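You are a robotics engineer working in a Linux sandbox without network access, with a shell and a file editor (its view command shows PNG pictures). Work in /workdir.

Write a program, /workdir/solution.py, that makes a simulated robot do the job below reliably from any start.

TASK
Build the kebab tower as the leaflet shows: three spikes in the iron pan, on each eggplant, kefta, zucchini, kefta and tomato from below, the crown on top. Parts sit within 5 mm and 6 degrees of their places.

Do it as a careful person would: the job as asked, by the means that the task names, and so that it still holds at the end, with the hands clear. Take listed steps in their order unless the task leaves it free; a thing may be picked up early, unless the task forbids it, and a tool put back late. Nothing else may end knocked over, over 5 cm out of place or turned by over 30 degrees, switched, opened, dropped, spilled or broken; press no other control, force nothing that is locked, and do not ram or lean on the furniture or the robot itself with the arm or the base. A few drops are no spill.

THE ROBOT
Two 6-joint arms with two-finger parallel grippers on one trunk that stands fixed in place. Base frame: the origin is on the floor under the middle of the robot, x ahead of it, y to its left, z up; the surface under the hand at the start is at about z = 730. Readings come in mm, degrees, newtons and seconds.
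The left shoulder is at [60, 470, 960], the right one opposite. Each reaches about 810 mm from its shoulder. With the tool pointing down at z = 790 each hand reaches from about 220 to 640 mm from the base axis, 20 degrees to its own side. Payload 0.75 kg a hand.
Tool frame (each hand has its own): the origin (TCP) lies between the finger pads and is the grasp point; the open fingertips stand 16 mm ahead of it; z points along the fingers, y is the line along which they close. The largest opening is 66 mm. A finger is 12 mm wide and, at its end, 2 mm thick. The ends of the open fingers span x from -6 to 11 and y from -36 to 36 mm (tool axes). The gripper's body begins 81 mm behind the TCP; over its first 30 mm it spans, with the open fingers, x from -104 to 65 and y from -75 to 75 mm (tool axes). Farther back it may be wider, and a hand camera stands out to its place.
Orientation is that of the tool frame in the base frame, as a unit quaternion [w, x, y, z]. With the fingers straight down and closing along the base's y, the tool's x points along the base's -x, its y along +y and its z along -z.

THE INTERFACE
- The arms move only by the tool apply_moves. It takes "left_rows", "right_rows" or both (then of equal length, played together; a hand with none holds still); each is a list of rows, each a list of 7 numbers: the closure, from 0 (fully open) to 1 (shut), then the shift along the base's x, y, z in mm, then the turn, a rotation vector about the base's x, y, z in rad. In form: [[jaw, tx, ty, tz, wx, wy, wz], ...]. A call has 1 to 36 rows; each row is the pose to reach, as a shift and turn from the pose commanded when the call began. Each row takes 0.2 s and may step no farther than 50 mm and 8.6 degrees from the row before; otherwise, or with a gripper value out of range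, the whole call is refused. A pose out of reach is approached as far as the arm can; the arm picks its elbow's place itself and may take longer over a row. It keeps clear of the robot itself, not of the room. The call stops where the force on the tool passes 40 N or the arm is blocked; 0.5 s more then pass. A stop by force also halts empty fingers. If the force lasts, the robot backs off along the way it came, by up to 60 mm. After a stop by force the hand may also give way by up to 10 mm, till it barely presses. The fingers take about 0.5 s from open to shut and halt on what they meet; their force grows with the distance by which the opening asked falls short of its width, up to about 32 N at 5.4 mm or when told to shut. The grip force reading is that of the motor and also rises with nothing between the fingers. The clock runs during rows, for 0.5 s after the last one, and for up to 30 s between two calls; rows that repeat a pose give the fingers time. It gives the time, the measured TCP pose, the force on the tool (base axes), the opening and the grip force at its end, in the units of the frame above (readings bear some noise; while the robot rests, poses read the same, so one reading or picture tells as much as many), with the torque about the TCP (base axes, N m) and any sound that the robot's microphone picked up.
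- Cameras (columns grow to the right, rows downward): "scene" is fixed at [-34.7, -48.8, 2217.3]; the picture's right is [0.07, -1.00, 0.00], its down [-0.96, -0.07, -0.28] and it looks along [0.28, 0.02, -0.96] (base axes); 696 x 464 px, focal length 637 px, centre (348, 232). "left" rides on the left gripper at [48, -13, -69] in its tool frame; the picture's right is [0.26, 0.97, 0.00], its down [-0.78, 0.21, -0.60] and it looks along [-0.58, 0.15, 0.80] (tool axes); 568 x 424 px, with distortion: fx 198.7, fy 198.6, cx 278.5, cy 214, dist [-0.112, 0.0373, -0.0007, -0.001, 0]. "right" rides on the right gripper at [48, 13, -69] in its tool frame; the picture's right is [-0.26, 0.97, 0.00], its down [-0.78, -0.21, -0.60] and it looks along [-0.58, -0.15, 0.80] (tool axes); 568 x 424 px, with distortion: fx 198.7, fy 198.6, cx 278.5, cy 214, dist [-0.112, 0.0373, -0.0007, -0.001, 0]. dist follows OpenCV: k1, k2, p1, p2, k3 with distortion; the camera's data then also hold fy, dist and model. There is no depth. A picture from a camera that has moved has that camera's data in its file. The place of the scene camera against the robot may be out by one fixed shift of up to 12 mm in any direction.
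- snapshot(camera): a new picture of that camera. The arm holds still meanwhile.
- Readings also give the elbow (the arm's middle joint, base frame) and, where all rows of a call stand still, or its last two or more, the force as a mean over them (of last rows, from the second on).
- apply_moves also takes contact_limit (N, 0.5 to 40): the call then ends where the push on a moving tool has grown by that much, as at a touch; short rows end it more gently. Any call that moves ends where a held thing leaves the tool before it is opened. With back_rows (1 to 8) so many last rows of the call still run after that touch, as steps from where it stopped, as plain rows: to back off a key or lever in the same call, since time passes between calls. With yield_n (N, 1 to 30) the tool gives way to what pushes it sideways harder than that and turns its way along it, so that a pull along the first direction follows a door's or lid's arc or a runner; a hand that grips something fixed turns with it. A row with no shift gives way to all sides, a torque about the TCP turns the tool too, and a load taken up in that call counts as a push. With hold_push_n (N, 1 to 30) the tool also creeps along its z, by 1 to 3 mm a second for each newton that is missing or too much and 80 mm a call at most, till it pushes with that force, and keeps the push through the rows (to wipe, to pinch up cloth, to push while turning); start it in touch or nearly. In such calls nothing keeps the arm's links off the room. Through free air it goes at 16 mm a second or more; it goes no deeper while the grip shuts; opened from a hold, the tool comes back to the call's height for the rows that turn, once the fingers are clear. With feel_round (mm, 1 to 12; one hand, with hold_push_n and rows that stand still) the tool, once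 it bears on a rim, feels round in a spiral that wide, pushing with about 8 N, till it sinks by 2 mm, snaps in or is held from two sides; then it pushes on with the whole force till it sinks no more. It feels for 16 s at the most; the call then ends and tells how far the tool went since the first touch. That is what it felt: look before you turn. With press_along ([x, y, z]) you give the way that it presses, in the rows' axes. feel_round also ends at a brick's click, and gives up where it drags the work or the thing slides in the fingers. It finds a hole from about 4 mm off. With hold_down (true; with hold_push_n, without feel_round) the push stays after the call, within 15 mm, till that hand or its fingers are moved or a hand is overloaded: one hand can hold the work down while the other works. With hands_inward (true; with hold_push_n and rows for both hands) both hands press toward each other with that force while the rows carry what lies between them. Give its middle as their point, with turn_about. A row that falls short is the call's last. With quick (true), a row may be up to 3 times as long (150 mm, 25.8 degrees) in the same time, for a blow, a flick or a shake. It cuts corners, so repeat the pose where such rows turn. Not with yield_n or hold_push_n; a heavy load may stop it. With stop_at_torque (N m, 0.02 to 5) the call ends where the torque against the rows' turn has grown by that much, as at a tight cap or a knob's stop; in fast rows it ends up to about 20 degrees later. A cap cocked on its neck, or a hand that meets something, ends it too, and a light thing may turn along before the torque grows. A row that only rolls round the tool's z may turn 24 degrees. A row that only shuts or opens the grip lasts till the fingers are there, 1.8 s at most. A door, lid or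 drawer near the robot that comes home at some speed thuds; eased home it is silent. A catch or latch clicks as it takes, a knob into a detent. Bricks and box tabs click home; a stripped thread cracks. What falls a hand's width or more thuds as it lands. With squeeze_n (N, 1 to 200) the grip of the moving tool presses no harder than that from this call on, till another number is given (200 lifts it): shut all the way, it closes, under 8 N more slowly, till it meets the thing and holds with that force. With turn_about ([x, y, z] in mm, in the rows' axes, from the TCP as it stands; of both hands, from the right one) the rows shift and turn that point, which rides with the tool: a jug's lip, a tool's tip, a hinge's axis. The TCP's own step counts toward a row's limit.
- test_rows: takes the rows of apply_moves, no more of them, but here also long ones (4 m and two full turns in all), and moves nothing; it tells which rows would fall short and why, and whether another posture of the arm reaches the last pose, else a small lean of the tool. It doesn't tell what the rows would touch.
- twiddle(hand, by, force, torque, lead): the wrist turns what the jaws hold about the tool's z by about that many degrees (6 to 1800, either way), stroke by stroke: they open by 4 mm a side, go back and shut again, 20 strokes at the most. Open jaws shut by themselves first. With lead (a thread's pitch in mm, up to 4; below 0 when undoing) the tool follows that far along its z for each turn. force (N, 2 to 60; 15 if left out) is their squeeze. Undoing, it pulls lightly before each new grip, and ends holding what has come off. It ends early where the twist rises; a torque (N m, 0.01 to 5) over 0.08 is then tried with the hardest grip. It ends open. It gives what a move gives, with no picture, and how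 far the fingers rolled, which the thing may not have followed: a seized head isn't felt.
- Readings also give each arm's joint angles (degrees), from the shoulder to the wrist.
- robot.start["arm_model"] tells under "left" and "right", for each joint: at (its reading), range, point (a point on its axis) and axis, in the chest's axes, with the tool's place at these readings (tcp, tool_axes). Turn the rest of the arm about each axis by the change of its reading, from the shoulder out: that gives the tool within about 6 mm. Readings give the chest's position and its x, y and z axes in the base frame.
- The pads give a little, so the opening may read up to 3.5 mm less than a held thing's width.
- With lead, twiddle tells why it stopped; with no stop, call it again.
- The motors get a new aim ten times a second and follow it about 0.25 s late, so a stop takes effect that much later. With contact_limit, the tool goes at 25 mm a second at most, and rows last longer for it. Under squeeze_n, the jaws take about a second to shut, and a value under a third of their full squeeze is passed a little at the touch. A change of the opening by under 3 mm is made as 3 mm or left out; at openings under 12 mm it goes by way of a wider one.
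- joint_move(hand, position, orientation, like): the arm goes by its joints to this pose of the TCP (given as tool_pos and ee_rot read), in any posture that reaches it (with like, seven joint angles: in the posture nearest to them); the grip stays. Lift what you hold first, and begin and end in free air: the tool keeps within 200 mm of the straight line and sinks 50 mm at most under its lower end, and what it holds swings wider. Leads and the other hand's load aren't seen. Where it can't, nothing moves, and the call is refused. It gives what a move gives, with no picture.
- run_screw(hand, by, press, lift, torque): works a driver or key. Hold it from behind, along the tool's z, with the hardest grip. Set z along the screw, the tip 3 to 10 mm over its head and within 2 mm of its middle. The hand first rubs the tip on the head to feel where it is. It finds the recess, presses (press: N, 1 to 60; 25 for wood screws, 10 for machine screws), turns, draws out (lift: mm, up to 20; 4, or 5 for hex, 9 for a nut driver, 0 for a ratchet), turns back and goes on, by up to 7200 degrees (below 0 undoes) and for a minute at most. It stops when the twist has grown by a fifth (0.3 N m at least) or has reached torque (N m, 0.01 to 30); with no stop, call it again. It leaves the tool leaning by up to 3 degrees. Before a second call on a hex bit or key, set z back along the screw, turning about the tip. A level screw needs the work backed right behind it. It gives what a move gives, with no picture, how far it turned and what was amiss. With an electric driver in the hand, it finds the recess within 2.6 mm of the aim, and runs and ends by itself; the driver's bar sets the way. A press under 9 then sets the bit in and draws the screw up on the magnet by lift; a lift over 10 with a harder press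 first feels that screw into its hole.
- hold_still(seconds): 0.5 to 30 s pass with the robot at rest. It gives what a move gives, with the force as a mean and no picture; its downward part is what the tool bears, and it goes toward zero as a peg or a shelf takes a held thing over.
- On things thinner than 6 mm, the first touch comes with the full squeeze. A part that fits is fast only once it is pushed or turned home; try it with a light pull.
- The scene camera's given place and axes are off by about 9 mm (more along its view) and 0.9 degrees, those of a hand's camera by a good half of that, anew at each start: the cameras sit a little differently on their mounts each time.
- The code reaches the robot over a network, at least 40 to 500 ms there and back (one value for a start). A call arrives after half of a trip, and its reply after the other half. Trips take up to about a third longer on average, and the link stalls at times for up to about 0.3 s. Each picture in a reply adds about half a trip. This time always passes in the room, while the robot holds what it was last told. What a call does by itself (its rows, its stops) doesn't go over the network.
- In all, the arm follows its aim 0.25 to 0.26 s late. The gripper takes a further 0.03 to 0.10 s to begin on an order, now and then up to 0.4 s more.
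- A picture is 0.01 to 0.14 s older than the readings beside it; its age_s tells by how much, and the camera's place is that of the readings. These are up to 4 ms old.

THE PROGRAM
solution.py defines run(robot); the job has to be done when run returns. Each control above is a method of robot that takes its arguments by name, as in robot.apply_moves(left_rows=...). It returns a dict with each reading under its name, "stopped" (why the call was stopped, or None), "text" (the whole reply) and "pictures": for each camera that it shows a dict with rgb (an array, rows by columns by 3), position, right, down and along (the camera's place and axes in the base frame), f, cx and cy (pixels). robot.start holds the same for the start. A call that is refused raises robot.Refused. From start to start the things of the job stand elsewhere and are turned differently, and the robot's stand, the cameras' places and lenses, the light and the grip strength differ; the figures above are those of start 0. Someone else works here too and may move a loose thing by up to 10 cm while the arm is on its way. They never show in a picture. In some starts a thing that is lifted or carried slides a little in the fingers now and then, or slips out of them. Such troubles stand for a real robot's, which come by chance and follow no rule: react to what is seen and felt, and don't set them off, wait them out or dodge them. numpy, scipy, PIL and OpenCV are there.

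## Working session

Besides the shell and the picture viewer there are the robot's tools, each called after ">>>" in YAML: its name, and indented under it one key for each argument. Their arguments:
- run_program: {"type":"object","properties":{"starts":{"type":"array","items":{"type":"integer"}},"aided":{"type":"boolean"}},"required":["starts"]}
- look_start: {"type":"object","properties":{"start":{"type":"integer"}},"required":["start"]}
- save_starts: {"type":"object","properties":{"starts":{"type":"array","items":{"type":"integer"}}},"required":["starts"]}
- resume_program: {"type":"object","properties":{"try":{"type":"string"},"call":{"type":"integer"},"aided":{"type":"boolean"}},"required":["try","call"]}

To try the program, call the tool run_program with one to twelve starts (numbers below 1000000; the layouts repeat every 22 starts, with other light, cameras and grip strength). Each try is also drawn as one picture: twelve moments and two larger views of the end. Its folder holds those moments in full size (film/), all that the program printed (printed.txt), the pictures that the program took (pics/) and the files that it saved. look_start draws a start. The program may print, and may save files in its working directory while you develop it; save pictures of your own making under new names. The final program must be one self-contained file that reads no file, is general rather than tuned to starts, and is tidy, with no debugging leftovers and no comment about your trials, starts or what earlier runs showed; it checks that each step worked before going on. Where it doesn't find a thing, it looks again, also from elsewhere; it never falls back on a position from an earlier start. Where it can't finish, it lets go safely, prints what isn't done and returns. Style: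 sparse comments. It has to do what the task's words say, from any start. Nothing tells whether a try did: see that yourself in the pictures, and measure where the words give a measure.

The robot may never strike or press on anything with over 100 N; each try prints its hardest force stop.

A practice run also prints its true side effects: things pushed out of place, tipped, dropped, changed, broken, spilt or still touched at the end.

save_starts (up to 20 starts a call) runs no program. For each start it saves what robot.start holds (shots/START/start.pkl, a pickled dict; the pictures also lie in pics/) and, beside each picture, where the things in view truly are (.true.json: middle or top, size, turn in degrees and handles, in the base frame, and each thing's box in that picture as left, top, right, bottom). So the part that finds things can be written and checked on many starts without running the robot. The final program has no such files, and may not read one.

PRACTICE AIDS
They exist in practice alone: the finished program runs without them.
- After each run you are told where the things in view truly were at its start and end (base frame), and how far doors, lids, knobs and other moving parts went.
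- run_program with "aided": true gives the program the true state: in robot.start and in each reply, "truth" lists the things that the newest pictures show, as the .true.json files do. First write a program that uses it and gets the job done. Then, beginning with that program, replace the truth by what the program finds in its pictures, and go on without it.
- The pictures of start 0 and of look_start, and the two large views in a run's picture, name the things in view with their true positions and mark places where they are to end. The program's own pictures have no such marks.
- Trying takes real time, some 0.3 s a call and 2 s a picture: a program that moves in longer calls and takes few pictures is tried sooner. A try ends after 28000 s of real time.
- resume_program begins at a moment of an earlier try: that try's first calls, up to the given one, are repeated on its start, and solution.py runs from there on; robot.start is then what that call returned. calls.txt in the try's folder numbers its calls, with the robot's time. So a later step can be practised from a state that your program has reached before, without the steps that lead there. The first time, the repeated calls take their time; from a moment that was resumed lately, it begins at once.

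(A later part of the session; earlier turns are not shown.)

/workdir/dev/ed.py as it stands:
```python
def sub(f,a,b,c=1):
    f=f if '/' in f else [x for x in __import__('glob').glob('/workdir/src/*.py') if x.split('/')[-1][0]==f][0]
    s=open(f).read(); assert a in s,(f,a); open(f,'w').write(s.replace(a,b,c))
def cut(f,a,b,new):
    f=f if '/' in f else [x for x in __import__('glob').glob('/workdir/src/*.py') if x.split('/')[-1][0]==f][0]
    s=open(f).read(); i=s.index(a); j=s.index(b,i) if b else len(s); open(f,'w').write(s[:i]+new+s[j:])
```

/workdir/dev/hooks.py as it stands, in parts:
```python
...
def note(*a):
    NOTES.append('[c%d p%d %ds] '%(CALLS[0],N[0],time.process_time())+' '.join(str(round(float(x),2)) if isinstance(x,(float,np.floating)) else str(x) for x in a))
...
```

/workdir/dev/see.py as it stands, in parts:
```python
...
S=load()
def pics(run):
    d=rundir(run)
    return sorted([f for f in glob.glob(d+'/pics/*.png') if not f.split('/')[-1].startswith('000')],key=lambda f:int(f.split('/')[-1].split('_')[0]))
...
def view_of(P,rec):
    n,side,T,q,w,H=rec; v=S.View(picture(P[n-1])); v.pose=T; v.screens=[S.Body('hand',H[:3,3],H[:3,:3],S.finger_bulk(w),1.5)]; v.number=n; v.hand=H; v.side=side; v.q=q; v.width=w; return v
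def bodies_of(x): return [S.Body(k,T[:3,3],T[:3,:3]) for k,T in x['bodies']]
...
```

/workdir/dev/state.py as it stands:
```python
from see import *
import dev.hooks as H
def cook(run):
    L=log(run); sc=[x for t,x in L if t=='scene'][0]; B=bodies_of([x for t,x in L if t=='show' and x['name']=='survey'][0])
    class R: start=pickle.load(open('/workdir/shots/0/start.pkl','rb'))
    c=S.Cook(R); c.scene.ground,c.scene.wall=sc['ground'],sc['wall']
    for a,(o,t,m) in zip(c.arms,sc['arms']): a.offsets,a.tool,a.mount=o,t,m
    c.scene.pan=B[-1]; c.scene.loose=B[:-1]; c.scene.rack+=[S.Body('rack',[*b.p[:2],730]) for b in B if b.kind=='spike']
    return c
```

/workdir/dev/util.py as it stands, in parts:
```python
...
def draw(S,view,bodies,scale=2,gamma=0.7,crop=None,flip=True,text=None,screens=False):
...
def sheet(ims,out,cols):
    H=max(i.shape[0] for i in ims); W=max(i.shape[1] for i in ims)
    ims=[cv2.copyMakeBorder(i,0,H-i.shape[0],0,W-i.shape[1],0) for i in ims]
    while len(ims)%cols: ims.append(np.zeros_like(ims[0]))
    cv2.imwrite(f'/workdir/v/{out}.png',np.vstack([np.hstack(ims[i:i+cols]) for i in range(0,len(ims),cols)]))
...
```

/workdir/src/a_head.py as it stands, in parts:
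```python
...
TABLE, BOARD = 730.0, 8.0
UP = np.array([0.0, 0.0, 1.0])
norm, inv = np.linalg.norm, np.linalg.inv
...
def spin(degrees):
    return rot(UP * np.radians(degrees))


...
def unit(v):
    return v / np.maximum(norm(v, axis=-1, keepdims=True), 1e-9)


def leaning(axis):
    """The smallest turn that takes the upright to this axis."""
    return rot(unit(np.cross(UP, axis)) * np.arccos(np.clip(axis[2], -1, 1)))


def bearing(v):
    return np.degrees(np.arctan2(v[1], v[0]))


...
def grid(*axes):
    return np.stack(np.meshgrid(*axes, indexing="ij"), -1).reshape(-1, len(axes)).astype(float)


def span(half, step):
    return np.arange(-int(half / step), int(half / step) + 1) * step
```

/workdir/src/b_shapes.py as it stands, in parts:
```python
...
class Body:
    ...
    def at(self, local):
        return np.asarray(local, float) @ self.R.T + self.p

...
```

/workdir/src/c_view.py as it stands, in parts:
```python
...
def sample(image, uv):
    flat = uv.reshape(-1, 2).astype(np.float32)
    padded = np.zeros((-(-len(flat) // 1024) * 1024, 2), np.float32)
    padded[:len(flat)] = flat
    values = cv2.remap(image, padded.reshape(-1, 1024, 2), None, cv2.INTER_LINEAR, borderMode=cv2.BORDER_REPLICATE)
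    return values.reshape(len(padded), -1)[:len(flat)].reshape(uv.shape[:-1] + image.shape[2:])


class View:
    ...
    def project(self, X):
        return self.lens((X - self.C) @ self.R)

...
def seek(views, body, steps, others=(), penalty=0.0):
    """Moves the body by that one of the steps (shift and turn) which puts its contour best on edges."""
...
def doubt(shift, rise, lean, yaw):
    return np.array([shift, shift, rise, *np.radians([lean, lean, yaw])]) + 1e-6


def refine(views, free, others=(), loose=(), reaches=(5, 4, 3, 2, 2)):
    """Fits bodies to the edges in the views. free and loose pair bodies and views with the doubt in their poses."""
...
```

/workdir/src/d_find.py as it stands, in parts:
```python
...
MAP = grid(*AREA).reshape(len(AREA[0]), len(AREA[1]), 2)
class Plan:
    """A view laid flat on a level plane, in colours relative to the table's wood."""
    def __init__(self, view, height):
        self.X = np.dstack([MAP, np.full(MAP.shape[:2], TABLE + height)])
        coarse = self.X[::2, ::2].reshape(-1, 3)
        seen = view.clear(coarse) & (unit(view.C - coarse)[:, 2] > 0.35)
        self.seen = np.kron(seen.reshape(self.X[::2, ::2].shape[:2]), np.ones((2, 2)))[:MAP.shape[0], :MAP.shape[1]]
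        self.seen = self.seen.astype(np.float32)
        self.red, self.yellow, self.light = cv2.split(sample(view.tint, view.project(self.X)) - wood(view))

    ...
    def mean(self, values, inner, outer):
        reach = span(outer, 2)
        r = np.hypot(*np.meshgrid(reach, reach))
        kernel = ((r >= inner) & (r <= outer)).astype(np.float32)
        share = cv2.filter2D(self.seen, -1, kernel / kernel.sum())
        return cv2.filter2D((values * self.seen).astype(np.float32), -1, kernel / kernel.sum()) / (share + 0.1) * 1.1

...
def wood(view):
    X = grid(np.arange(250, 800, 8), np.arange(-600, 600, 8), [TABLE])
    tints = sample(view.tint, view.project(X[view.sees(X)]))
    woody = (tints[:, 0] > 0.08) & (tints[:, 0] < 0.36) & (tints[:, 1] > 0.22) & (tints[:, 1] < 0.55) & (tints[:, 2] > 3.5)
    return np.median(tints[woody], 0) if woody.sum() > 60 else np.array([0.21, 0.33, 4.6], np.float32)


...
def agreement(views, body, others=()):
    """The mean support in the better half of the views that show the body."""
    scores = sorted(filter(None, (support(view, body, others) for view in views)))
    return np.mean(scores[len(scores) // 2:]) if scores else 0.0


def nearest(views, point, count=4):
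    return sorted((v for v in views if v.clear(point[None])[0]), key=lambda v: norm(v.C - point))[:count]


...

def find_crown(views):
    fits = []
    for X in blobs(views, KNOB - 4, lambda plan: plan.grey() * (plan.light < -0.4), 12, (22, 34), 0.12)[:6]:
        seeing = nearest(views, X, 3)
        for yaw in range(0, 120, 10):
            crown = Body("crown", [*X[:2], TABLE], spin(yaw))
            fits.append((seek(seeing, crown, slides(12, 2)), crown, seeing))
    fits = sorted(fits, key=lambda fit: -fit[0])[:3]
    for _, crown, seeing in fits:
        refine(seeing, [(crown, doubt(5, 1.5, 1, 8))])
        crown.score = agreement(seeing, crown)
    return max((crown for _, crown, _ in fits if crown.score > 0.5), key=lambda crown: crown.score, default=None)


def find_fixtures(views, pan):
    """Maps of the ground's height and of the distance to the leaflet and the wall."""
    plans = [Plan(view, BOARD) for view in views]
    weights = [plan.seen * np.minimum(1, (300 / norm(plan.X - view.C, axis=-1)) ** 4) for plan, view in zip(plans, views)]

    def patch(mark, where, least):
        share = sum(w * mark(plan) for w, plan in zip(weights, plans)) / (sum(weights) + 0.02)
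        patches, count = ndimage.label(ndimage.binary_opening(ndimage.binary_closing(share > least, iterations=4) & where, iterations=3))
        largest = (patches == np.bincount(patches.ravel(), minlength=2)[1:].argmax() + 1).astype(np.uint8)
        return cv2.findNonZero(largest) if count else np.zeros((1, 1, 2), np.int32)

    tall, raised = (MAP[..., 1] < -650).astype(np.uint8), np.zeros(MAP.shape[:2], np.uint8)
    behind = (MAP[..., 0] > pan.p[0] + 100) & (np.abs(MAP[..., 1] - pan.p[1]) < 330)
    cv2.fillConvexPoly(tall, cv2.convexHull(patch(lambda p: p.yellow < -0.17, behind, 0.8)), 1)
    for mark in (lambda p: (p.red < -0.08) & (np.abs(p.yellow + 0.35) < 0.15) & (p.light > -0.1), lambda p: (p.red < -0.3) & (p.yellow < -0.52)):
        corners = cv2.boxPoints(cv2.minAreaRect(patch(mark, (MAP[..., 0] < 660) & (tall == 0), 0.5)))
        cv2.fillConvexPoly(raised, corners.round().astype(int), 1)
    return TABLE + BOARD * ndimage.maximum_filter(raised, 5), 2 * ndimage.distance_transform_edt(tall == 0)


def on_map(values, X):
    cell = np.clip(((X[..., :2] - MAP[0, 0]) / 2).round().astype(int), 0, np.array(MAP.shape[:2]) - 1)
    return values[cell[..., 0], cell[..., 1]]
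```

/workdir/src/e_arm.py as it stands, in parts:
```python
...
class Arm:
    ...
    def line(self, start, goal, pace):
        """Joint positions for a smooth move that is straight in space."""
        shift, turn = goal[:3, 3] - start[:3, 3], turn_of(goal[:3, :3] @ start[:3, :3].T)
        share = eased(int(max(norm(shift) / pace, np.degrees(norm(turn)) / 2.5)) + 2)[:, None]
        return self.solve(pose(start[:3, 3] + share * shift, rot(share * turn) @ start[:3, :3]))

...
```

View /workdir/v/a.png

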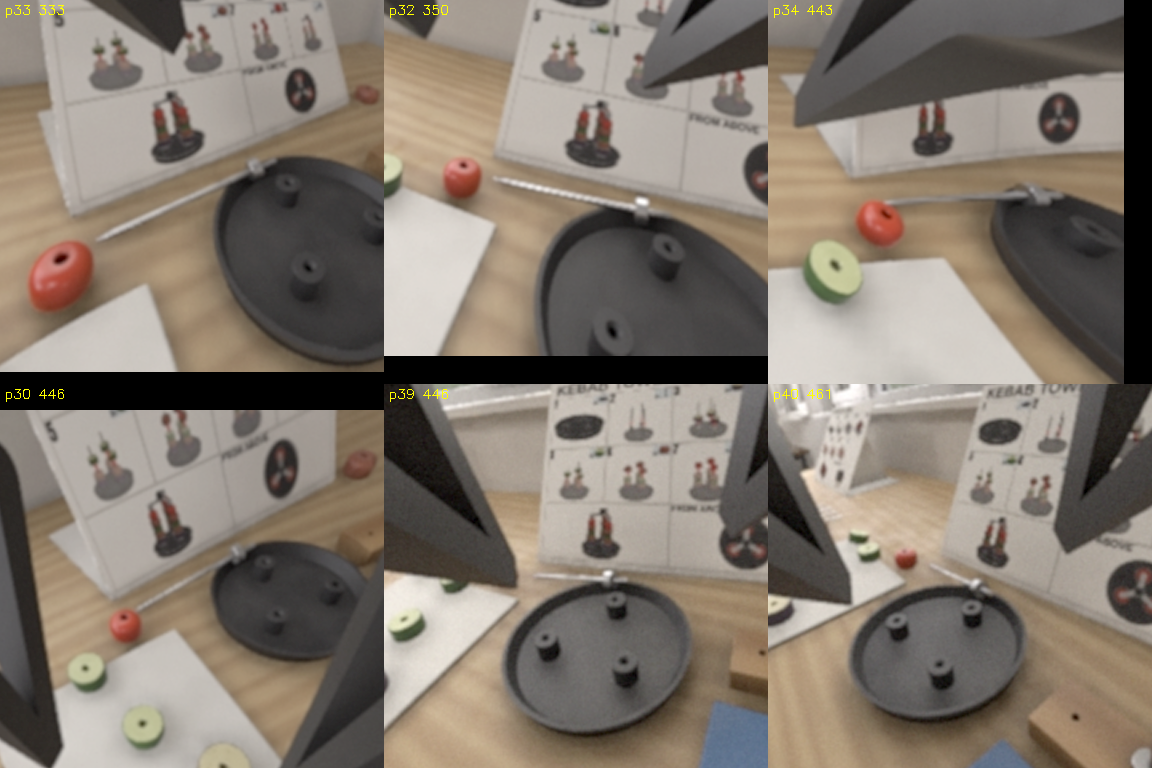

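```bash
cd /workdir && cat > dev/e31.py <<'E'
from ed import *
cut('d','def find_crown(','def find_crown(','''def thin_lines(view):
    """0..1 for each pixel: how much it looks like a thin piece of steel."""
    tint = view.tint - wood(view)
    coded = np.clip(tint * [150, 150, 50] + 128, 0, 255).astype(np.uint8)
    contrast = norm(coded.astype(np.float32) - cv2.medianBlur(coded, 15), axis=-1)
    return (np.minimum(contrast / 18, 1) * np.exp(-((tint[..., 0] + 0.18) / 0.2) ** 2 - ((tint[..., 1] + 0.28) / 0.22) ** 2)).astype(np.float32)


def find_fallen_spike(views, where, others=()):
    """A spike that lies on the table or leans on something low."""
    heights, total, count = np.arange(4, 41, 6), 0, 0.3
    for view in views:
        plan, marks = Plan(view, 0), thin_lines(view)
        close = plan.seen * np.minimum(1, (350 / norm(plan.X - view.C, axis=-1)) ** 4)
        total, count = total + close * np.array([sample(marks, view.project(plan.X + h * UP)) for h in heights]), count + close
    volume, cells, lines = (total / count * where).astype(np.float32), np.arange(-30, 31), []
    for yaw in range(0, 180, 3):
        way, kernel = spin(yaw)[:, 0], np.zeros((61, 61), np.float32)
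        kernel[tuple(np.round(30 + np.outer(way[:2], cells)).astype(int))] = 1
        score = cv2.filter2D(volume.max(0), -1, kernel / kernel.sum())
        lines.append((score.max(), np.array(np.unravel_index(score.argmax(), score.shape)), way))
    fits = []
    for _, cell, way in sorted(lines, key=lambda line: -line[0])[:8]:
        def strength(ends):
            return ndimage.map_coordinates(volume, np.c_[np.linspace(*ends, 61), cell + np.outer(cells, way[:2])].T, order=1).sum()

        ends = np.interp(max(grid(*[np.arange(0, 6.1, 0.5)] * 2), key=strength), range(len(heights)), heights)
        middle, way = np.r_[MAP[tuple(cell)], TABLE + ends.mean()], unit(120 * way + (ends[1] - ends[0]) * UP)
        seeing = nearest(views, middle, 4)
        for axis in (way, -way):
            spike = Body("spike", middle - 95 * axis, leaning(axis))
            steps = grid(span(45, 1.5), span(3, 1.5), span(3, 1.5)) @ [axis, np.cross(UP, axis), UP]
            seek(seeing, spike, np.c_[steps, 0 * steps], others)
            refine(seeing, [(spike, doubt(4, 3, 3, 3))], others, [(v, doubt(1, 1, 0.2, 0.2)) for v in map(copy, seeing[1:])], (3, 2, 2))
            spike.score = min(agreement(seeing, Body("spike", spike.p, spike.R, part), others) for part in (spike.solids[:1], spike.solids[1:]))
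            fits.append(spike)
    note("fallen", [(round(l[0], 2), MAP[tuple(l[1])], round(bearing(l[2]))) for l in sorted(lines, key=lambda line: -line[0])[:8:2]], np.array([f.score for f in fits]))  # dev
    return max((spike for spike in fits if spike.score > 0.45), key=lambda spike: spike.score, default=None)


''')
cut('d','def find_fixtures(','def on_map(','''def find_fixtures(views, pan):
    """Maps of the ground's height, with the boards and the other kit, and of the distance to the leaflet and the wall."""
    plans = [Plan(view, BOARD) for view in views]
    weights = [plan.seen * np.minimum(1, (300 / norm(plan.X - view.C, axis=-1)) ** 4) for plan, view in zip(plans, views)]

    def patch(mark, where, least):
        share = sum(w * mark(plan) for w, plan in zip(weights, plans)) / (sum(weights) + 0.02)
        joined = cv2.morphologyEx((share > least).astype(np.uint8), cv2.MORPH_CLOSE, np.ones((7, 7), np.uint8))
        patches, count = ndimage.label(ndimage.binary_opening(joined & where, iterations=3))
        largest = (patches == np.bincount(patches.ravel(), minlength=2)[1:].argmax() + 1).astype(np.uint8)
        return cv2.findNonZero(largest) if count else np.zeros((1, 1, 2), np.int32)

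    (x, y), boards = np.moveaxis(MAP, -1, 0), np.zeros(MAP.shape[:2], np.uint8)
    tall = (y < -650).astype(np.uint8)
    behind = (x > max(pan.p[0] + 100, 630)) & (np.abs(y - pan.p[1]) < 330)
    cv2.fillConvexPoly(tall, cv2.convexHull(patch(lambda p: p.yellow < -0.17, behind, 0.8)), 1)
    for mark in (lambda p: (p.red < -0.08) & (np.abs(p.yellow + 0.35) < 0.15) & (p.light > -0.1), lambda p: (p.red < -0.3) & (p.yellow < -0.52)):
        corners = cv2.boxPoints(cv2.minAreaRect(patch(mark, (x < 660) & (tall == 0), 0.5)))
        cv2.fillConvexPoly(boards, corners.round().astype(int), 1)
    kit = y > y[boards > 0].max(initial=pan.p[1] + 340) + 90
    return TABLE + np.where(kit, 30, BOARD * ndimage.maximum_filter(boards, 5)), 2 * ndimage.distance_transform_edt(tall == 0)


''')
E
cd dev && python3 e31.py && cat > t28.py <<'E'
from state import *
ims=[]
for run in sys.argv[1:]:
  P=pics(run); c=cook(run)
  for n,x in enumerate([x for t,x in log(run) if t=='show' and x['name']=='survey']):
    V=[view_of(P,r) for r in x['views']]; B=[b for b in bodies_of(x)]; pan=[b for b in B if b.kind=='pan'][0]
    g,w=S.find_fixtures(V,pan) if n==0 else (g,w); t0=time.time()
    s=S.find_fallen_spike(V,(g<750)&(w>4),B); print(run,n,H.NOTES[-1][12:],round(time.time()-t0,1))
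    if s: print('   ',s.at([0,0,86]),s.axis,s.score); ims+=[draw(S,v,[s],2,.7,crop=(s.at([0,0,86]),75),text=f'p{v.number}') for v in S.nearest(V,s.at([0,0,86]),4)]
if ims: sheet(ims[:16],'a',4)
E
python3 t28.py 015_start13 2>&1 | sed 's/np.float32//g; s/array//g' | cut -c1-330
```

```text
015_start13 0 allen [((0.68), ([589.,  42.]), 123), ((0.67), ([587.,  46.]), 126), ((0.66), ([585.,  50.]), 129), ((0.66), ([591.,  30.]), 111)] [0.3  0.27 0.33 0.23 0.26 0.27 0.3  0.31 0.32 0.24 0.31 0.22 0.32 0.24 0.3  0.23] 3.9
015_start13 1 allen [((0.79), ([603.,  88.]), 87), ((0.78), ([601.,  86.]), 84), ((0.77), ([599.,  82.]), 78), ((0.76), ([601.,  44.]), 93)] [0.54 0.14 0.49 0.43 0.44 0.59 0.46 0.63 0.46 0.7  0.48 0.52 0.31 0.36 0.49 0.44] 4.0
    [599.93  79.84 750.68] [-0.15 -0.96  0.25] 0.6971984805318139
015_start13 2 fallen [((0.77), ([601.,  62.]), 78), ((0.77), ([601.,  48.]), 87), ((0.77), ([601.,  46.]), 96), ((0.77), ([597.,  46.]), 84)] [0.6  0.34 0.29 0.2  0.39 0.21 0.24 0.25 0.28 0.43 0.36 0.21 0.24 0.24 0.48 0.25] 4.1
    [604.7   83.5  744.92] [ 0.14  0.96 -0.24] 0.6006010049531875
015_start13 3 fallen [((0.8), ([595.,  30.]), 93), ((0.8), ([593.,  48.]), 81), ((0.8), ([599.,  62.]), 87), ((0.79), ([585.,  48.]), 60)] [0.18 0.52 0.29 0.21 0.27 0.27 0.17 0.23 0.33 0.33 0.32 0.3  0.4  0.39 0.29 0.29] 3.9
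    [600.66  44.04 751.74] [ 0.13 -0.99 -0.09] 0.5218430560412951
015_start13 4 fallen [((0.78), ([597.,  30.]), 87), ((0.77), ([603.,  36.]), 96), ((0.76), ([597.,  44.]), 84), ((0.76), ([595.,  38.]), 78)] [0.25 0.21 0.24 0.4  0.29 0.32 0.3  0.21 0.26 0.34 0.28 0.29 0.32 0.22 0.37 0.32] 3.9
015_start13 5 fallen [((0.77), ([587.,  48.]), 66), ((0.76), ([599.,  48.]), 81), ((0.76), ([601.,  58.]), 87), ((0.76), ([597.,  48.]), 78)] [0.21 0.28 0.16 0.22 0.32 0.22 0.24 0.39 0.14 0.39 0.43 0.3  0.27 0.26 0.29 0.25] 4.0
```

View /workdir/v/a.png

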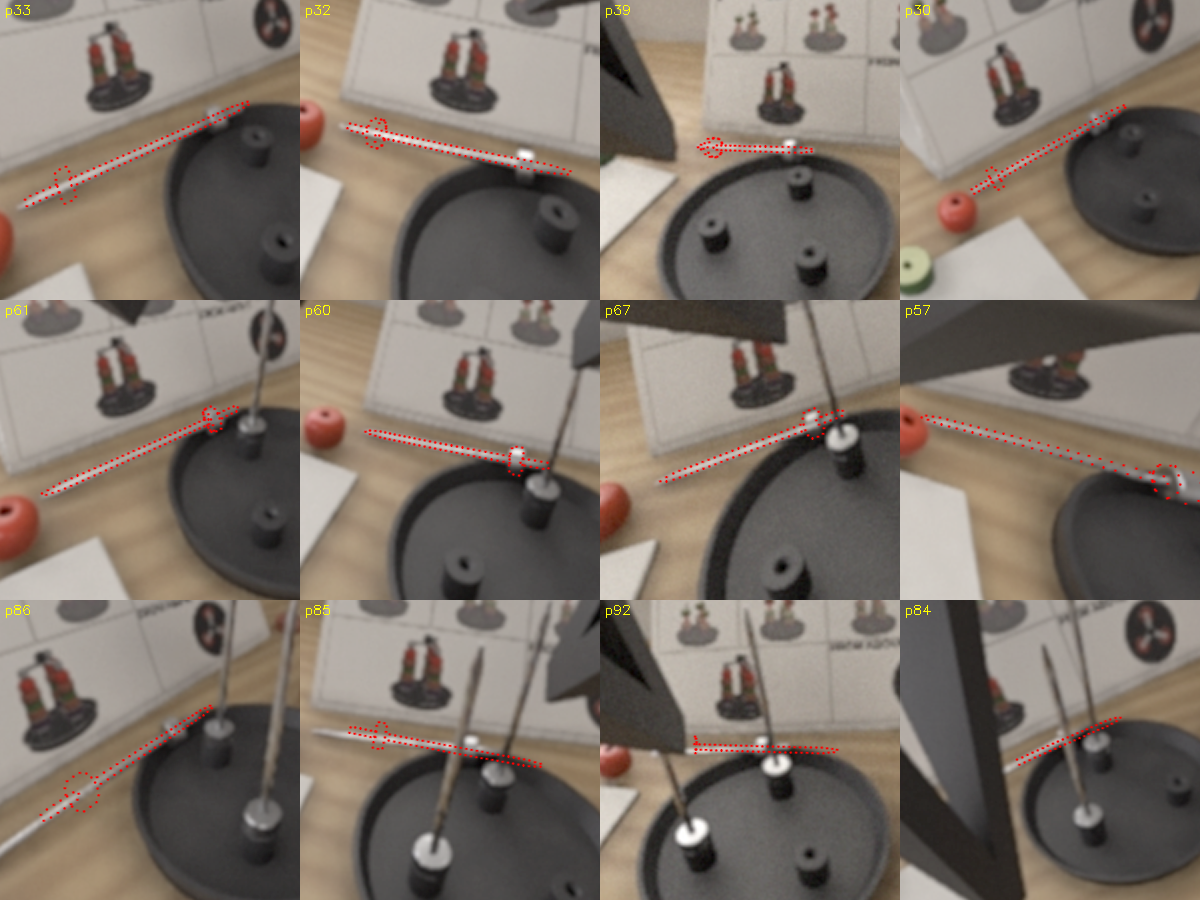

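```bash
cd /workdir && wc -l src/*.py && cat src/a_head.py src/b_shapes.py src/c_view.py
```

```text
   62 src/a_head.py
  138 src/b_shapes.py
  176 src/c_view.py
  260 src/d_find.py
  166 src/e_arm.py
   65 src/f_calib.py
  193 src/g_plan.py
  483 src/h_job.py
 1543 total
"""Builds the kebab tower with two tilted hands: one works while the other watches from the side."""
from contextlib import suppress
from copy import copy

import cv2
import numpy as np
from scipy import ndimage
from scipy.optimize import least_squares, linear_sum_assignment
from scipy.spatial import ConvexHull
from scipy.spatial.transform import Rotation

TABLE, BOARD = 730.0, 8.0
UP = np.array([0.0, 0.0, 1.0])
norm, inv = np.linalg.norm, np.linalg.inv
from dev.hooks import note, trace, finish, count, show  # dev


def rot(vector):
    return Rotation.from_rotvec(vector).as_matrix()


def turn_of(matrix):
    return Rotation.from_matrix(matrix).as_rotvec()


def spin(degrees):
    return rot(UP * np.radians(degrees))


def pose(p, R=np.eye(3)):
    T = np.zeros(np.broadcast_shapes(np.shape(p)[:-1], R.shape[:-2]) + (4, 4))
    T[..., :3, :3], T[..., :3, 3], T[..., 3, 3] = R, p, 1
    return T


def unit(v):
    return v / np.maximum(norm(v, axis=-1, keepdims=True), 1e-9)


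def leaning(axis):
    """The smallest turn that takes the upright to this axis."""
    return rot(unit(np.cross(UP, axis)) * np.arccos(np.clip(axis[2], -1, 1)))


def bearing(v):
    return np.degrees(np.arctan2(v[1], v[0]))


def wrap(angle, period=360):
    return (angle + period / 2) % period - period / 2


def gap(a, b):
    return norm(a[:2] - b[:2])


def grid(*axes):
    return np.stack(np.meshgrid(*axes, indexing="ij"), -1).reshape(-1, len(axes)).astype(float)


def span(half, step):
    return np.arange(-int(half / step), int(half / step) + 1) * step
# ---------------------------------------------------------------- shapes

class Solid:
    """A convex piece. A flat one (facing given) shows from that side only and hides nothing."""

    def __init__(self, points, facing=None, hides=True, weight=1.0):
        self.points, self.facing, self.weight = np.asarray(points, float), facing, weight
        self.middle, self.planes = self.points.mean(0), None
        self.reach = norm(self.points - self.middle, axis=1).max()
        if hides and facing is None:
            self.planes = np.unique(ConvexHull(self.points).equations.round(4), axis=0)


def turned(profile, at=(0, 0), **options):
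    sides = 6 * int(2 + np.sqrt(max(r for r, _ in profile)))
    a = np.linspace(0, 2 * np.pi, sides, endpoint=False)
    rings = [np.c_[at[0] + r * np.cos(a), at[1] + r * np.sin(a), np.full(sides, z)] for r, z in profile]
    return Solid(np.vstack(rings), **options)


def disc(r, z, at=(0, 0), side=1, weight=1.0):
    return turned([(r, z)], at, facing=UP * side, weight=weight)


def rounded(radius, half, across, down):
    a = np.radians(np.linspace(0, 90, 6))
    upper = list(zip(radius - across + across * np.cos(a), half - down + down * np.sin(a)))
    return upper + [(r, -z) for r, z in upper]


def food_shape(profile, cut=0.0, dimple=0.0):
    half = max(z for _, z in profile)
    holes = [disc(4.05, side * (half - dimple), side=side, weight=2) for side in (1, -1)]
    return [turned(profile), *holes, *(disc(cut, side * half, side=side) for side in (1, -1) if cut)]


def crown_shape():
    solids = [turned([(12, 16), (13.7, 32), (11.5, 37)])]
    for corner in CORNERS:
        along = unit(corner)
        solids += [turned([(10.3, 0), (10.3, CUP)], corner, weight=0.3), disc(10.3, CUP, corner)]
        solids += [Solid(np.outer([16, 42], along) + side * np.cross(UP, along) + CUP * UP, hides=False, weight=0.5) for side in (8.4, -8.4)]
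        solids.append(Solid(grid([10, 47], [-8.4, 8.4], [CUP - 4, CUP + 1]) @ spin(bearing(corner)).T, weight=0))
    return solids


FOOD = {"eggplant": (23, 11), "zucchini": (19.7, 10), "kefta": (21.8, 12), "tomato": (18.7, 15)}
LAYERS = ["eggplant", "kefta", "zucchini", "kefta", "tomato"]
NEEDED = {"spike": 3, "crown": 1, **{kind: 3 * LAYERS.count(kind) for kind in FOOD}}
GRIP_WIDTH = {"spike": 5.3, "crown": 27.0, **{kind: 2 * radius for kind, (radius, _) in FOOD.items()}}
SOCKET, SOCKET_FLOOR, SPIKE, STUB, COLLAR, CUP, KNOB = 30.0, 10.0, 172.0, 22.0, 29.5, 15.0, 32.0
CORNERS = np.array([spin(a) @ [50, 0, 0] for a in (0, 120, 240)])

SHAPES = {
    "eggplant": food_shape([(22.5, -11), (22.5, 11)], cut=22.4),
    "zucchini": food_shape([(19.45, -9.9), (19.45, 9.9)], cut=19.3),
    "kefta": food_shape(rounded(21.7, 12, 7.9, 7.1), dimple=0.7),
    "tomato": food_shape(rounded(18.5, 15, 11.8, 9.4), dimple=1.3),
    "spike": [turned([(2.65, COLLAR), (2.65, 158), (1.1, SPIKE)]), turned([(11, STUB), (11, COLLAR)], weight=0.3),
              disc(11, COLLAR), turned([(2.65, 0), (2.65, STUB)])],
    "pan": [turned([(88.6, 0), (95.4, 21.3)], hides=False), disc(91.5, 21.3, weight=0.5), *(disc(11.6, SOCKET, c) for c in CORNERS),
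            *(disc(3.05, SOCKET - 1.3, c, weight=3) for c in CORNERS)],
    "crown": crown_shape(),
    "rack": [turned([(28, 0), (28, 25)], weight=0)],
}
# Outer radius, bottom, top and bore of the cylinders that a hand has to keep clear of.
BULK = {kind: [(radius, -half, half, 0)] for kind, (radius, half) in FOOD.items()}
BULK.update(spike=[(3, 0, SPIKE, 0), (11, STUB, COLLAR, 0)], pan=[(96, 0, 22, 86)], socket=[(12, 0, SOCKET, 0)],
            crown=[(61, 0, CUP, 0), (14, 0, 37, 0)], skewer=[(23, 0, 130, 0), (3, 0, SOCKET_FLOOR + SPIKE, 0)],
            rack=[(32, 0, 26, 0)], column=[(100, -400, 40, 0)])


def mirrored(opening, *pieces, **options):
    return [Solid((np.array(piece, float) + [0, opening / 2, 0]) * [1, side, 1], **options) for piece in pieces for side in (1, -1)]


def finger_edges(opening):
    heel, toe, notch = (10, -0.3, 16), (0.7, -0.4, 16), (3.35, 1.8, -1.05)
    return mirrored(opening, (heel, toe), (heel, toe), (toe, (-16.6, 4.3, -30.3)), ((10, 1.5, 16), (16.85, 17.75, -19.9)),
                    (notch, (-9.55, 5.4, -35.2)), (notch, (9.6, 4.1, -30)), hides=False)


def finger_bulk(opening):
    blade = [(x, y, z) for z, xs, ys in ((16, (0.7, 10), (-0.3, 1.5)), (-40, (-20.5, 20.5), (5.5, 27))) for x in xs for y in ys]
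    return mirrored(opening, blade, grid([-26, 24], [6, 27], [-40, -56]), grid([-21, 20], [7, 27], [-56, -78]), weight=0)


class Body:
    def __init__(self, kind, p, R=None, solids=None, margin=0.0):
        self.kind, self.margin = kind, margin
        self.p, self.R = np.array(p, float), np.eye(3) if R is None else R
        self.solids = SHAPES.get(kind, []) if solids is None else solids

    def copy(self, move=np.eye(4)):
        return Body(self.kind, move[:3] @ [*self.p, 1], move[:3, :3] @ self.R, self.solids, self.margin)

    def at(self, local):
        return np.asarray(local, float) @ self.R.T + self.p

    def nudge(self, step):
        self.p, self.R = self.p + step[:3], rot(step[3:]) @ self.R

    @property
    def pose(self):
        return pose(self.p, self.R)

    @pose.setter
    def pose(self, T):
        self.p, self.R = T[:3, 3].copy(), T[:3, :3].copy()

    @property
    def axis(self):
        return self.R[:, 2]

    @property
    def lean(self):
        return np.degrees(np.arccos(min(1.0, abs(self.R[2, 2]))))

    def distance(self, X):
        Y = (X - self.p) @ self.R
        r, least = np.hypot(Y[..., 0], Y[..., 1]), np.inf
        for radius, bottom, top, bore in BULK[self.kind]:
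            out, over = np.maximum(r - radius, bore - r if bore else -radius), np.maximum(bottom - Y[..., 2], Y[..., 2] - top)
            least = np.minimum(least, np.where((out > 0) & (over > 0), np.hypot(out, over), np.maximum(out, over)))
        return least

    def hides(self, eye, points, margin):
        start, rays = (eye - self.p) @ self.R, (points - eye) @ self.R
        hidden = np.zeros(len(points), bool)
        for solid in self.solids:
            if solid.planes is not None:
                near = norm(np.cross(unit(rays), solid.middle - start), axis=1) < solid.reach + margin
                slope = rays[near] @ solid.planes[:, :3].T
                room = margin - solid.planes[:, 3] - solid.planes[:, :3] @ start
                t = room / np.where(np.abs(slope) < 1e-9, 1e-9, slope)
                enter = np.where(slope < 0, t, 0).max(1)
                hidden[near] |= (enter < np.where(slope >= 0, t, 1).min(1)) & (enter < 1)
        return hidden
# ---------------------------------------------------------------- pictures and model fitting

def sample(image, uv):
    flat = uv.reshape(-1, 2).astype(np.float32)
    padded = np.zeros((-(-len(flat) // 1024) * 1024, 2), np.float32)
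    padded[:len(flat)] = flat
    values = cv2.remap(image, padded.reshape(-1, 1024, 2), None, cv2.INTER_LINEAR, borderMode=cv2.BORDER_REPLICATE)
    return values.reshape(len(padded), -1)[:len(flat)].reshape(uv.shape[:-1] + image.shape[2:])


class View:
    """A picture with its camera's pose and the things known to stand in the way."""

    def __init__(self, picture):
        self.C = np.array(picture["position"], float)
        self.R = Rotation.from_matrix(np.c_[picture["right"], picture["down"], picture["along"]]).as_matrix()
        self.f = np.array([picture["f"], picture.get("fy", picture["f"])])
        self.c = np.array([picture["cx"], picture["cy"]]) - 0.5
        self.dist = np.array(picture.get("dist", np.zeros(5)), float)
        self.rgb = np.asarray(picture["rgb"])
        self.size = np.array(self.rgb.shape[1::-1])
        self.screens = []
        level = np.log(cv2.GaussianBlur(self.rgb.astype(np.float32), (0, 0), 0.7) + 6)
        r, g, b = cv2.split(level)
        self.tint = cv2.merge([r - g, g - b, (r + g + b) / 3])
        tone = cv2.GaussianBlur((self.rgb.astype(np.float32) + 30) ** 2, (0, 0), 0.8)
        around = cv2.GaussianBlur(tone, (0, 0), 5) * 2
        mix = np.array([[1 / 3, 1 / 3, 1 / 3], [2, -2, 0], [0, 1.5, -1.5]], np.float32)
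        self.slopes = [cv2.transform(cv2.Sobel(tone, -1, *d, scale=1 / 8) / around, mix) for d in ((1, 0), (0, 1))]

    @property
    def pose(self):
        return pose(self.C, self.R)

    @pose.setter
    def pose(self, T):
        self.C, self.R = T[:3, 3].copy(), T[:3, :3].copy()

    def nudge(self, step, pivot):
        turn = rot(step[3:])
        self.C, self.R = pivot + turn @ (self.C - pivot) + step[:3], turn @ self.R

    def lens(self, Y):
        z = np.maximum(Y[..., 2], 1e-3)
        x, y = Y[..., 0] / z, Y[..., 1] / z
        k1, k2, p1, p2, k3 = self.dist
        r = np.minimum(x * x + y * y, 25)
        g = 1 + r * (k1 + r * (k2 + r * k3))
        uv = [x * g + 2 * p1 * x * y + p2 * (r + 2 * x * x), y * g + p1 * (r + 2 * y * y) + 2 * p2 * x * y]
        return np.stack(uv, -1) * self.f + self.c

    def project(self, X):
        return self.lens((X - self.C) @ self.R)

    def sees(self, X, border=4):
        uv = self.project(X)
        return ((X - self.C) @ self.R[:, 2] > 5) & (uv > border).all(-1) & (uv < self.size - 1 - border).all(-1)

    def clear(self, X, others=()):
        free = self.sees(X)
        for body in [*self.screens, *others]:
            free[free] = ~body.hides(self.C, X[free], body.margin)
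        return free

    def slope(self, uv, normals):
        return sample(self.slopes[0], uv) * normals[..., :1] + sample(self.slopes[1], uv) * normals[..., 1:]

    def edginess(self, uv, normals):
        """0..1: how surely an edge with this normal runs through these pixels."""
        gx, gy = sample(self.slopes[0], uv), sample(self.slopes[1], uv)
        across = ((gx * normals[..., :1] + gy * normals[..., 1:]) ** 2).sum(-1)
        along = ((gx * normals[..., 1:] - gy * normals[..., :1]) ** 2).sum(-1)
        strength = np.sqrt(np.maximum(across - 2 * along, 0))
        return strength / (strength + 0.04)


def outline(view, body, others=(), step=2.5):
    """Visible contour points of a body, their outward normals in the picture and their weights."""
    parts = [np.zeros((0, 7))]
    for solid in body.solids:
        X = body.at(solid.points)
        if solid.weight == 0 or solid.facing is not None and (body.R @ solid.facing) @ unit(view.C - X[0]) < 0.12:
            continue
        Y = (X - view.C) @ view.R
        X, Y = X[Y[:, 2] > 5], Y[Y[:, 2] > 5]
        if len(X) < 2:
            continue
        hull = cv2.convexHull((Y[:, :2] / Y[:, 2:]).astype(np.float32), returnPoints=False)[:, 0]
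        loop = X[np.r_[hull, hull[0]]]
        arc = np.r_[0, np.cumsum(norm(np.diff(unit(loop - view.C), axis=0), axis=1))] * view.f[0]
        marks = np.linspace(0, arc[-1], max(8, int(arc[-1] / step)), endpoint=False)
        here, ahead, behind = (np.stack([np.interp((marks + d) % arc[-1], arc, c) for c in loop.T], 1) for d in (0, 1, -1))
        tangent = unit(view.project(ahead) - view.project(behind))
        parts.append(np.c_[here, tangent[:, 1], -tangent[:, 0], np.full(len(here), solid.weight), np.zeros(len(here))])
    table = np.vstack(parts)
    table = table[view.clear(table[:, :3], [o for o in others if o is not body])]
    table = table[~body.hides(view.C, table[:, :3], -0.7)]
    return table[:, :3], table[:, 3:5], table[:, 5]


def seek(views, body, steps, others=(), penalty=0.0):
    """Moves the body by that one of the steps (shift and turn) which puts its contour best on edges."""
    score, total = np.zeros(len(steps)), 1e-6
    turns = rot(steps[:, 3:])
    for view in views:
        X, normals, weights = outline(view, body, others, step=4)
        keep = slice(None, None, 1 + len(X) // 250)
        X, normals, weights = X[keep], normals[keep], weights[keep]
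        if len(X):
            moved = (X - body.p) @ turns.transpose(0, 2, 1) + body.p + steps[:, None, :3]
            score += view.edginess(view.project(moved), normals) @ weights
            total += weights.sum()
    best = np.argmax(score / total - (penalty + 1e-6) * norm(steps * [1, 1, 1, 30, 30, 30], axis=1))
    body.nudge(steps[best])
    return score[best] / total


def edge_offsets(view, X, normals, reach):
    """For each contour point: how far along its normal the nearest good edge lies, and how good it is."""
    offsets = span(reach + 0.5, 0.5)
    line = view.project(X)[:, None] + normals[:, None] * offsets[:, None]
    strength = norm(view.slope(line, normals[:, None]), axis=-1)
    left, middle, right = strength[:, :-2], strength[:, 1:-1], strength[:, 2:]
    peaks = np.where((middle >= left) & (middle > right), np.sqrt(middle), 0) * np.exp(-0.7 * (offsets[1:-1] / reach) ** 2)
    best, rows = peaks.argmax(1), np.arange(len(X))
    a, b, c = left[rows, best], middle[rows, best], right[rows, best]
    fine = np.clip(0.5 * (a - c) / np.minimum(a - 2 * b + c, -1e-9), -0.5, 0.5)
    quality = view.edginess(line[rows, best + 1], normals) * (peaks[rows, best] > 0)
    return offsets[best + 1] + 0.5 * fine, quality


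def doubt(shift, rise, lean, yaw):
    return np.array([shift, shift, rise, *np.radians([lean, lean, yaw])]) + 1e-6


def refine(views, free, others=(), loose=(), reaches=(5, 4, 3, 2, 2)):
    """Fits bodies to the edges in the views. free and loose pair bodies and views with the doubt in their poses."""
    movers = [m for m, _ in (*free, *loose)]
    bodies = [b for b, _ in free]
    others = bodies + [other for other in others if other not in bodies]
    stiffness = np.concatenate([d for _, d in (*free, *loose)]) ** -2.0
    moved = np.zeros(len(stiffness))
    pivot = bodies[0].p.copy()
    for reach in reaches:
        rows, misses, trust = [np.zeros((0, len(moved)))], [np.zeros(0)], [np.zeros(0)]
        for view in views:
            for body in bodies:
                X, normals, weights = outline(view, body, others)
                if len(X) < 5:
                    continue
                uv = view.project(X)
                g = np.stack([((view.project(X + 0.1 * e) - uv) * normals).sum(1) * 10 for e in np.eye(3)], 1)
                J = np.zeros((len(X), len(moved)))
                for mover, about, sign in ((body, body.p, 1), (view, pivot, -1)):
                    if mover in movers:
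                        k = 6 * movers.index(mover)
                        J[:, k:k + 6] = sign * np.c_[g, np.cross(X - about, g)]
                miss, quality = edge_offsets(view, X, normals, reach)
                rows.append(J), misses.append(miss), trust.append(weights * quality)
        J, miss, trust = np.vstack(rows), np.concatenate(misses), np.concatenate(trust)
        step = np.zeros(len(moved))
        for width in (reach, reach / 2, reach / 3, reach / 3):
            w = trust / (1 + ((miss - J @ step) / width) ** 2) ** 2
            step = np.linalg.solve(J.T @ (J * w[:, None]) + np.diag(stiffness), J.T @ (w * miss) - stiffness * moved)
        moved += step
        for mover, part in zip(movers, step.reshape(-1, 6)):
            mover.nudge(part) if isinstance(mover, Body) else mover.nudge(part, pivot)


def support(view, body, others=(), least=12):
    """The share of a body's visible contour that lies on edges."""
    X, normals, weights = outline(view, body, others)
    if len(X) < least:
        return 0.0
    miss, quality = edge_offsets(view, X, normals, 2)
    return np.average(np.minimum(quality / 0.35, 1) * (np.abs(miss) < 1.3), weights=weights)
```

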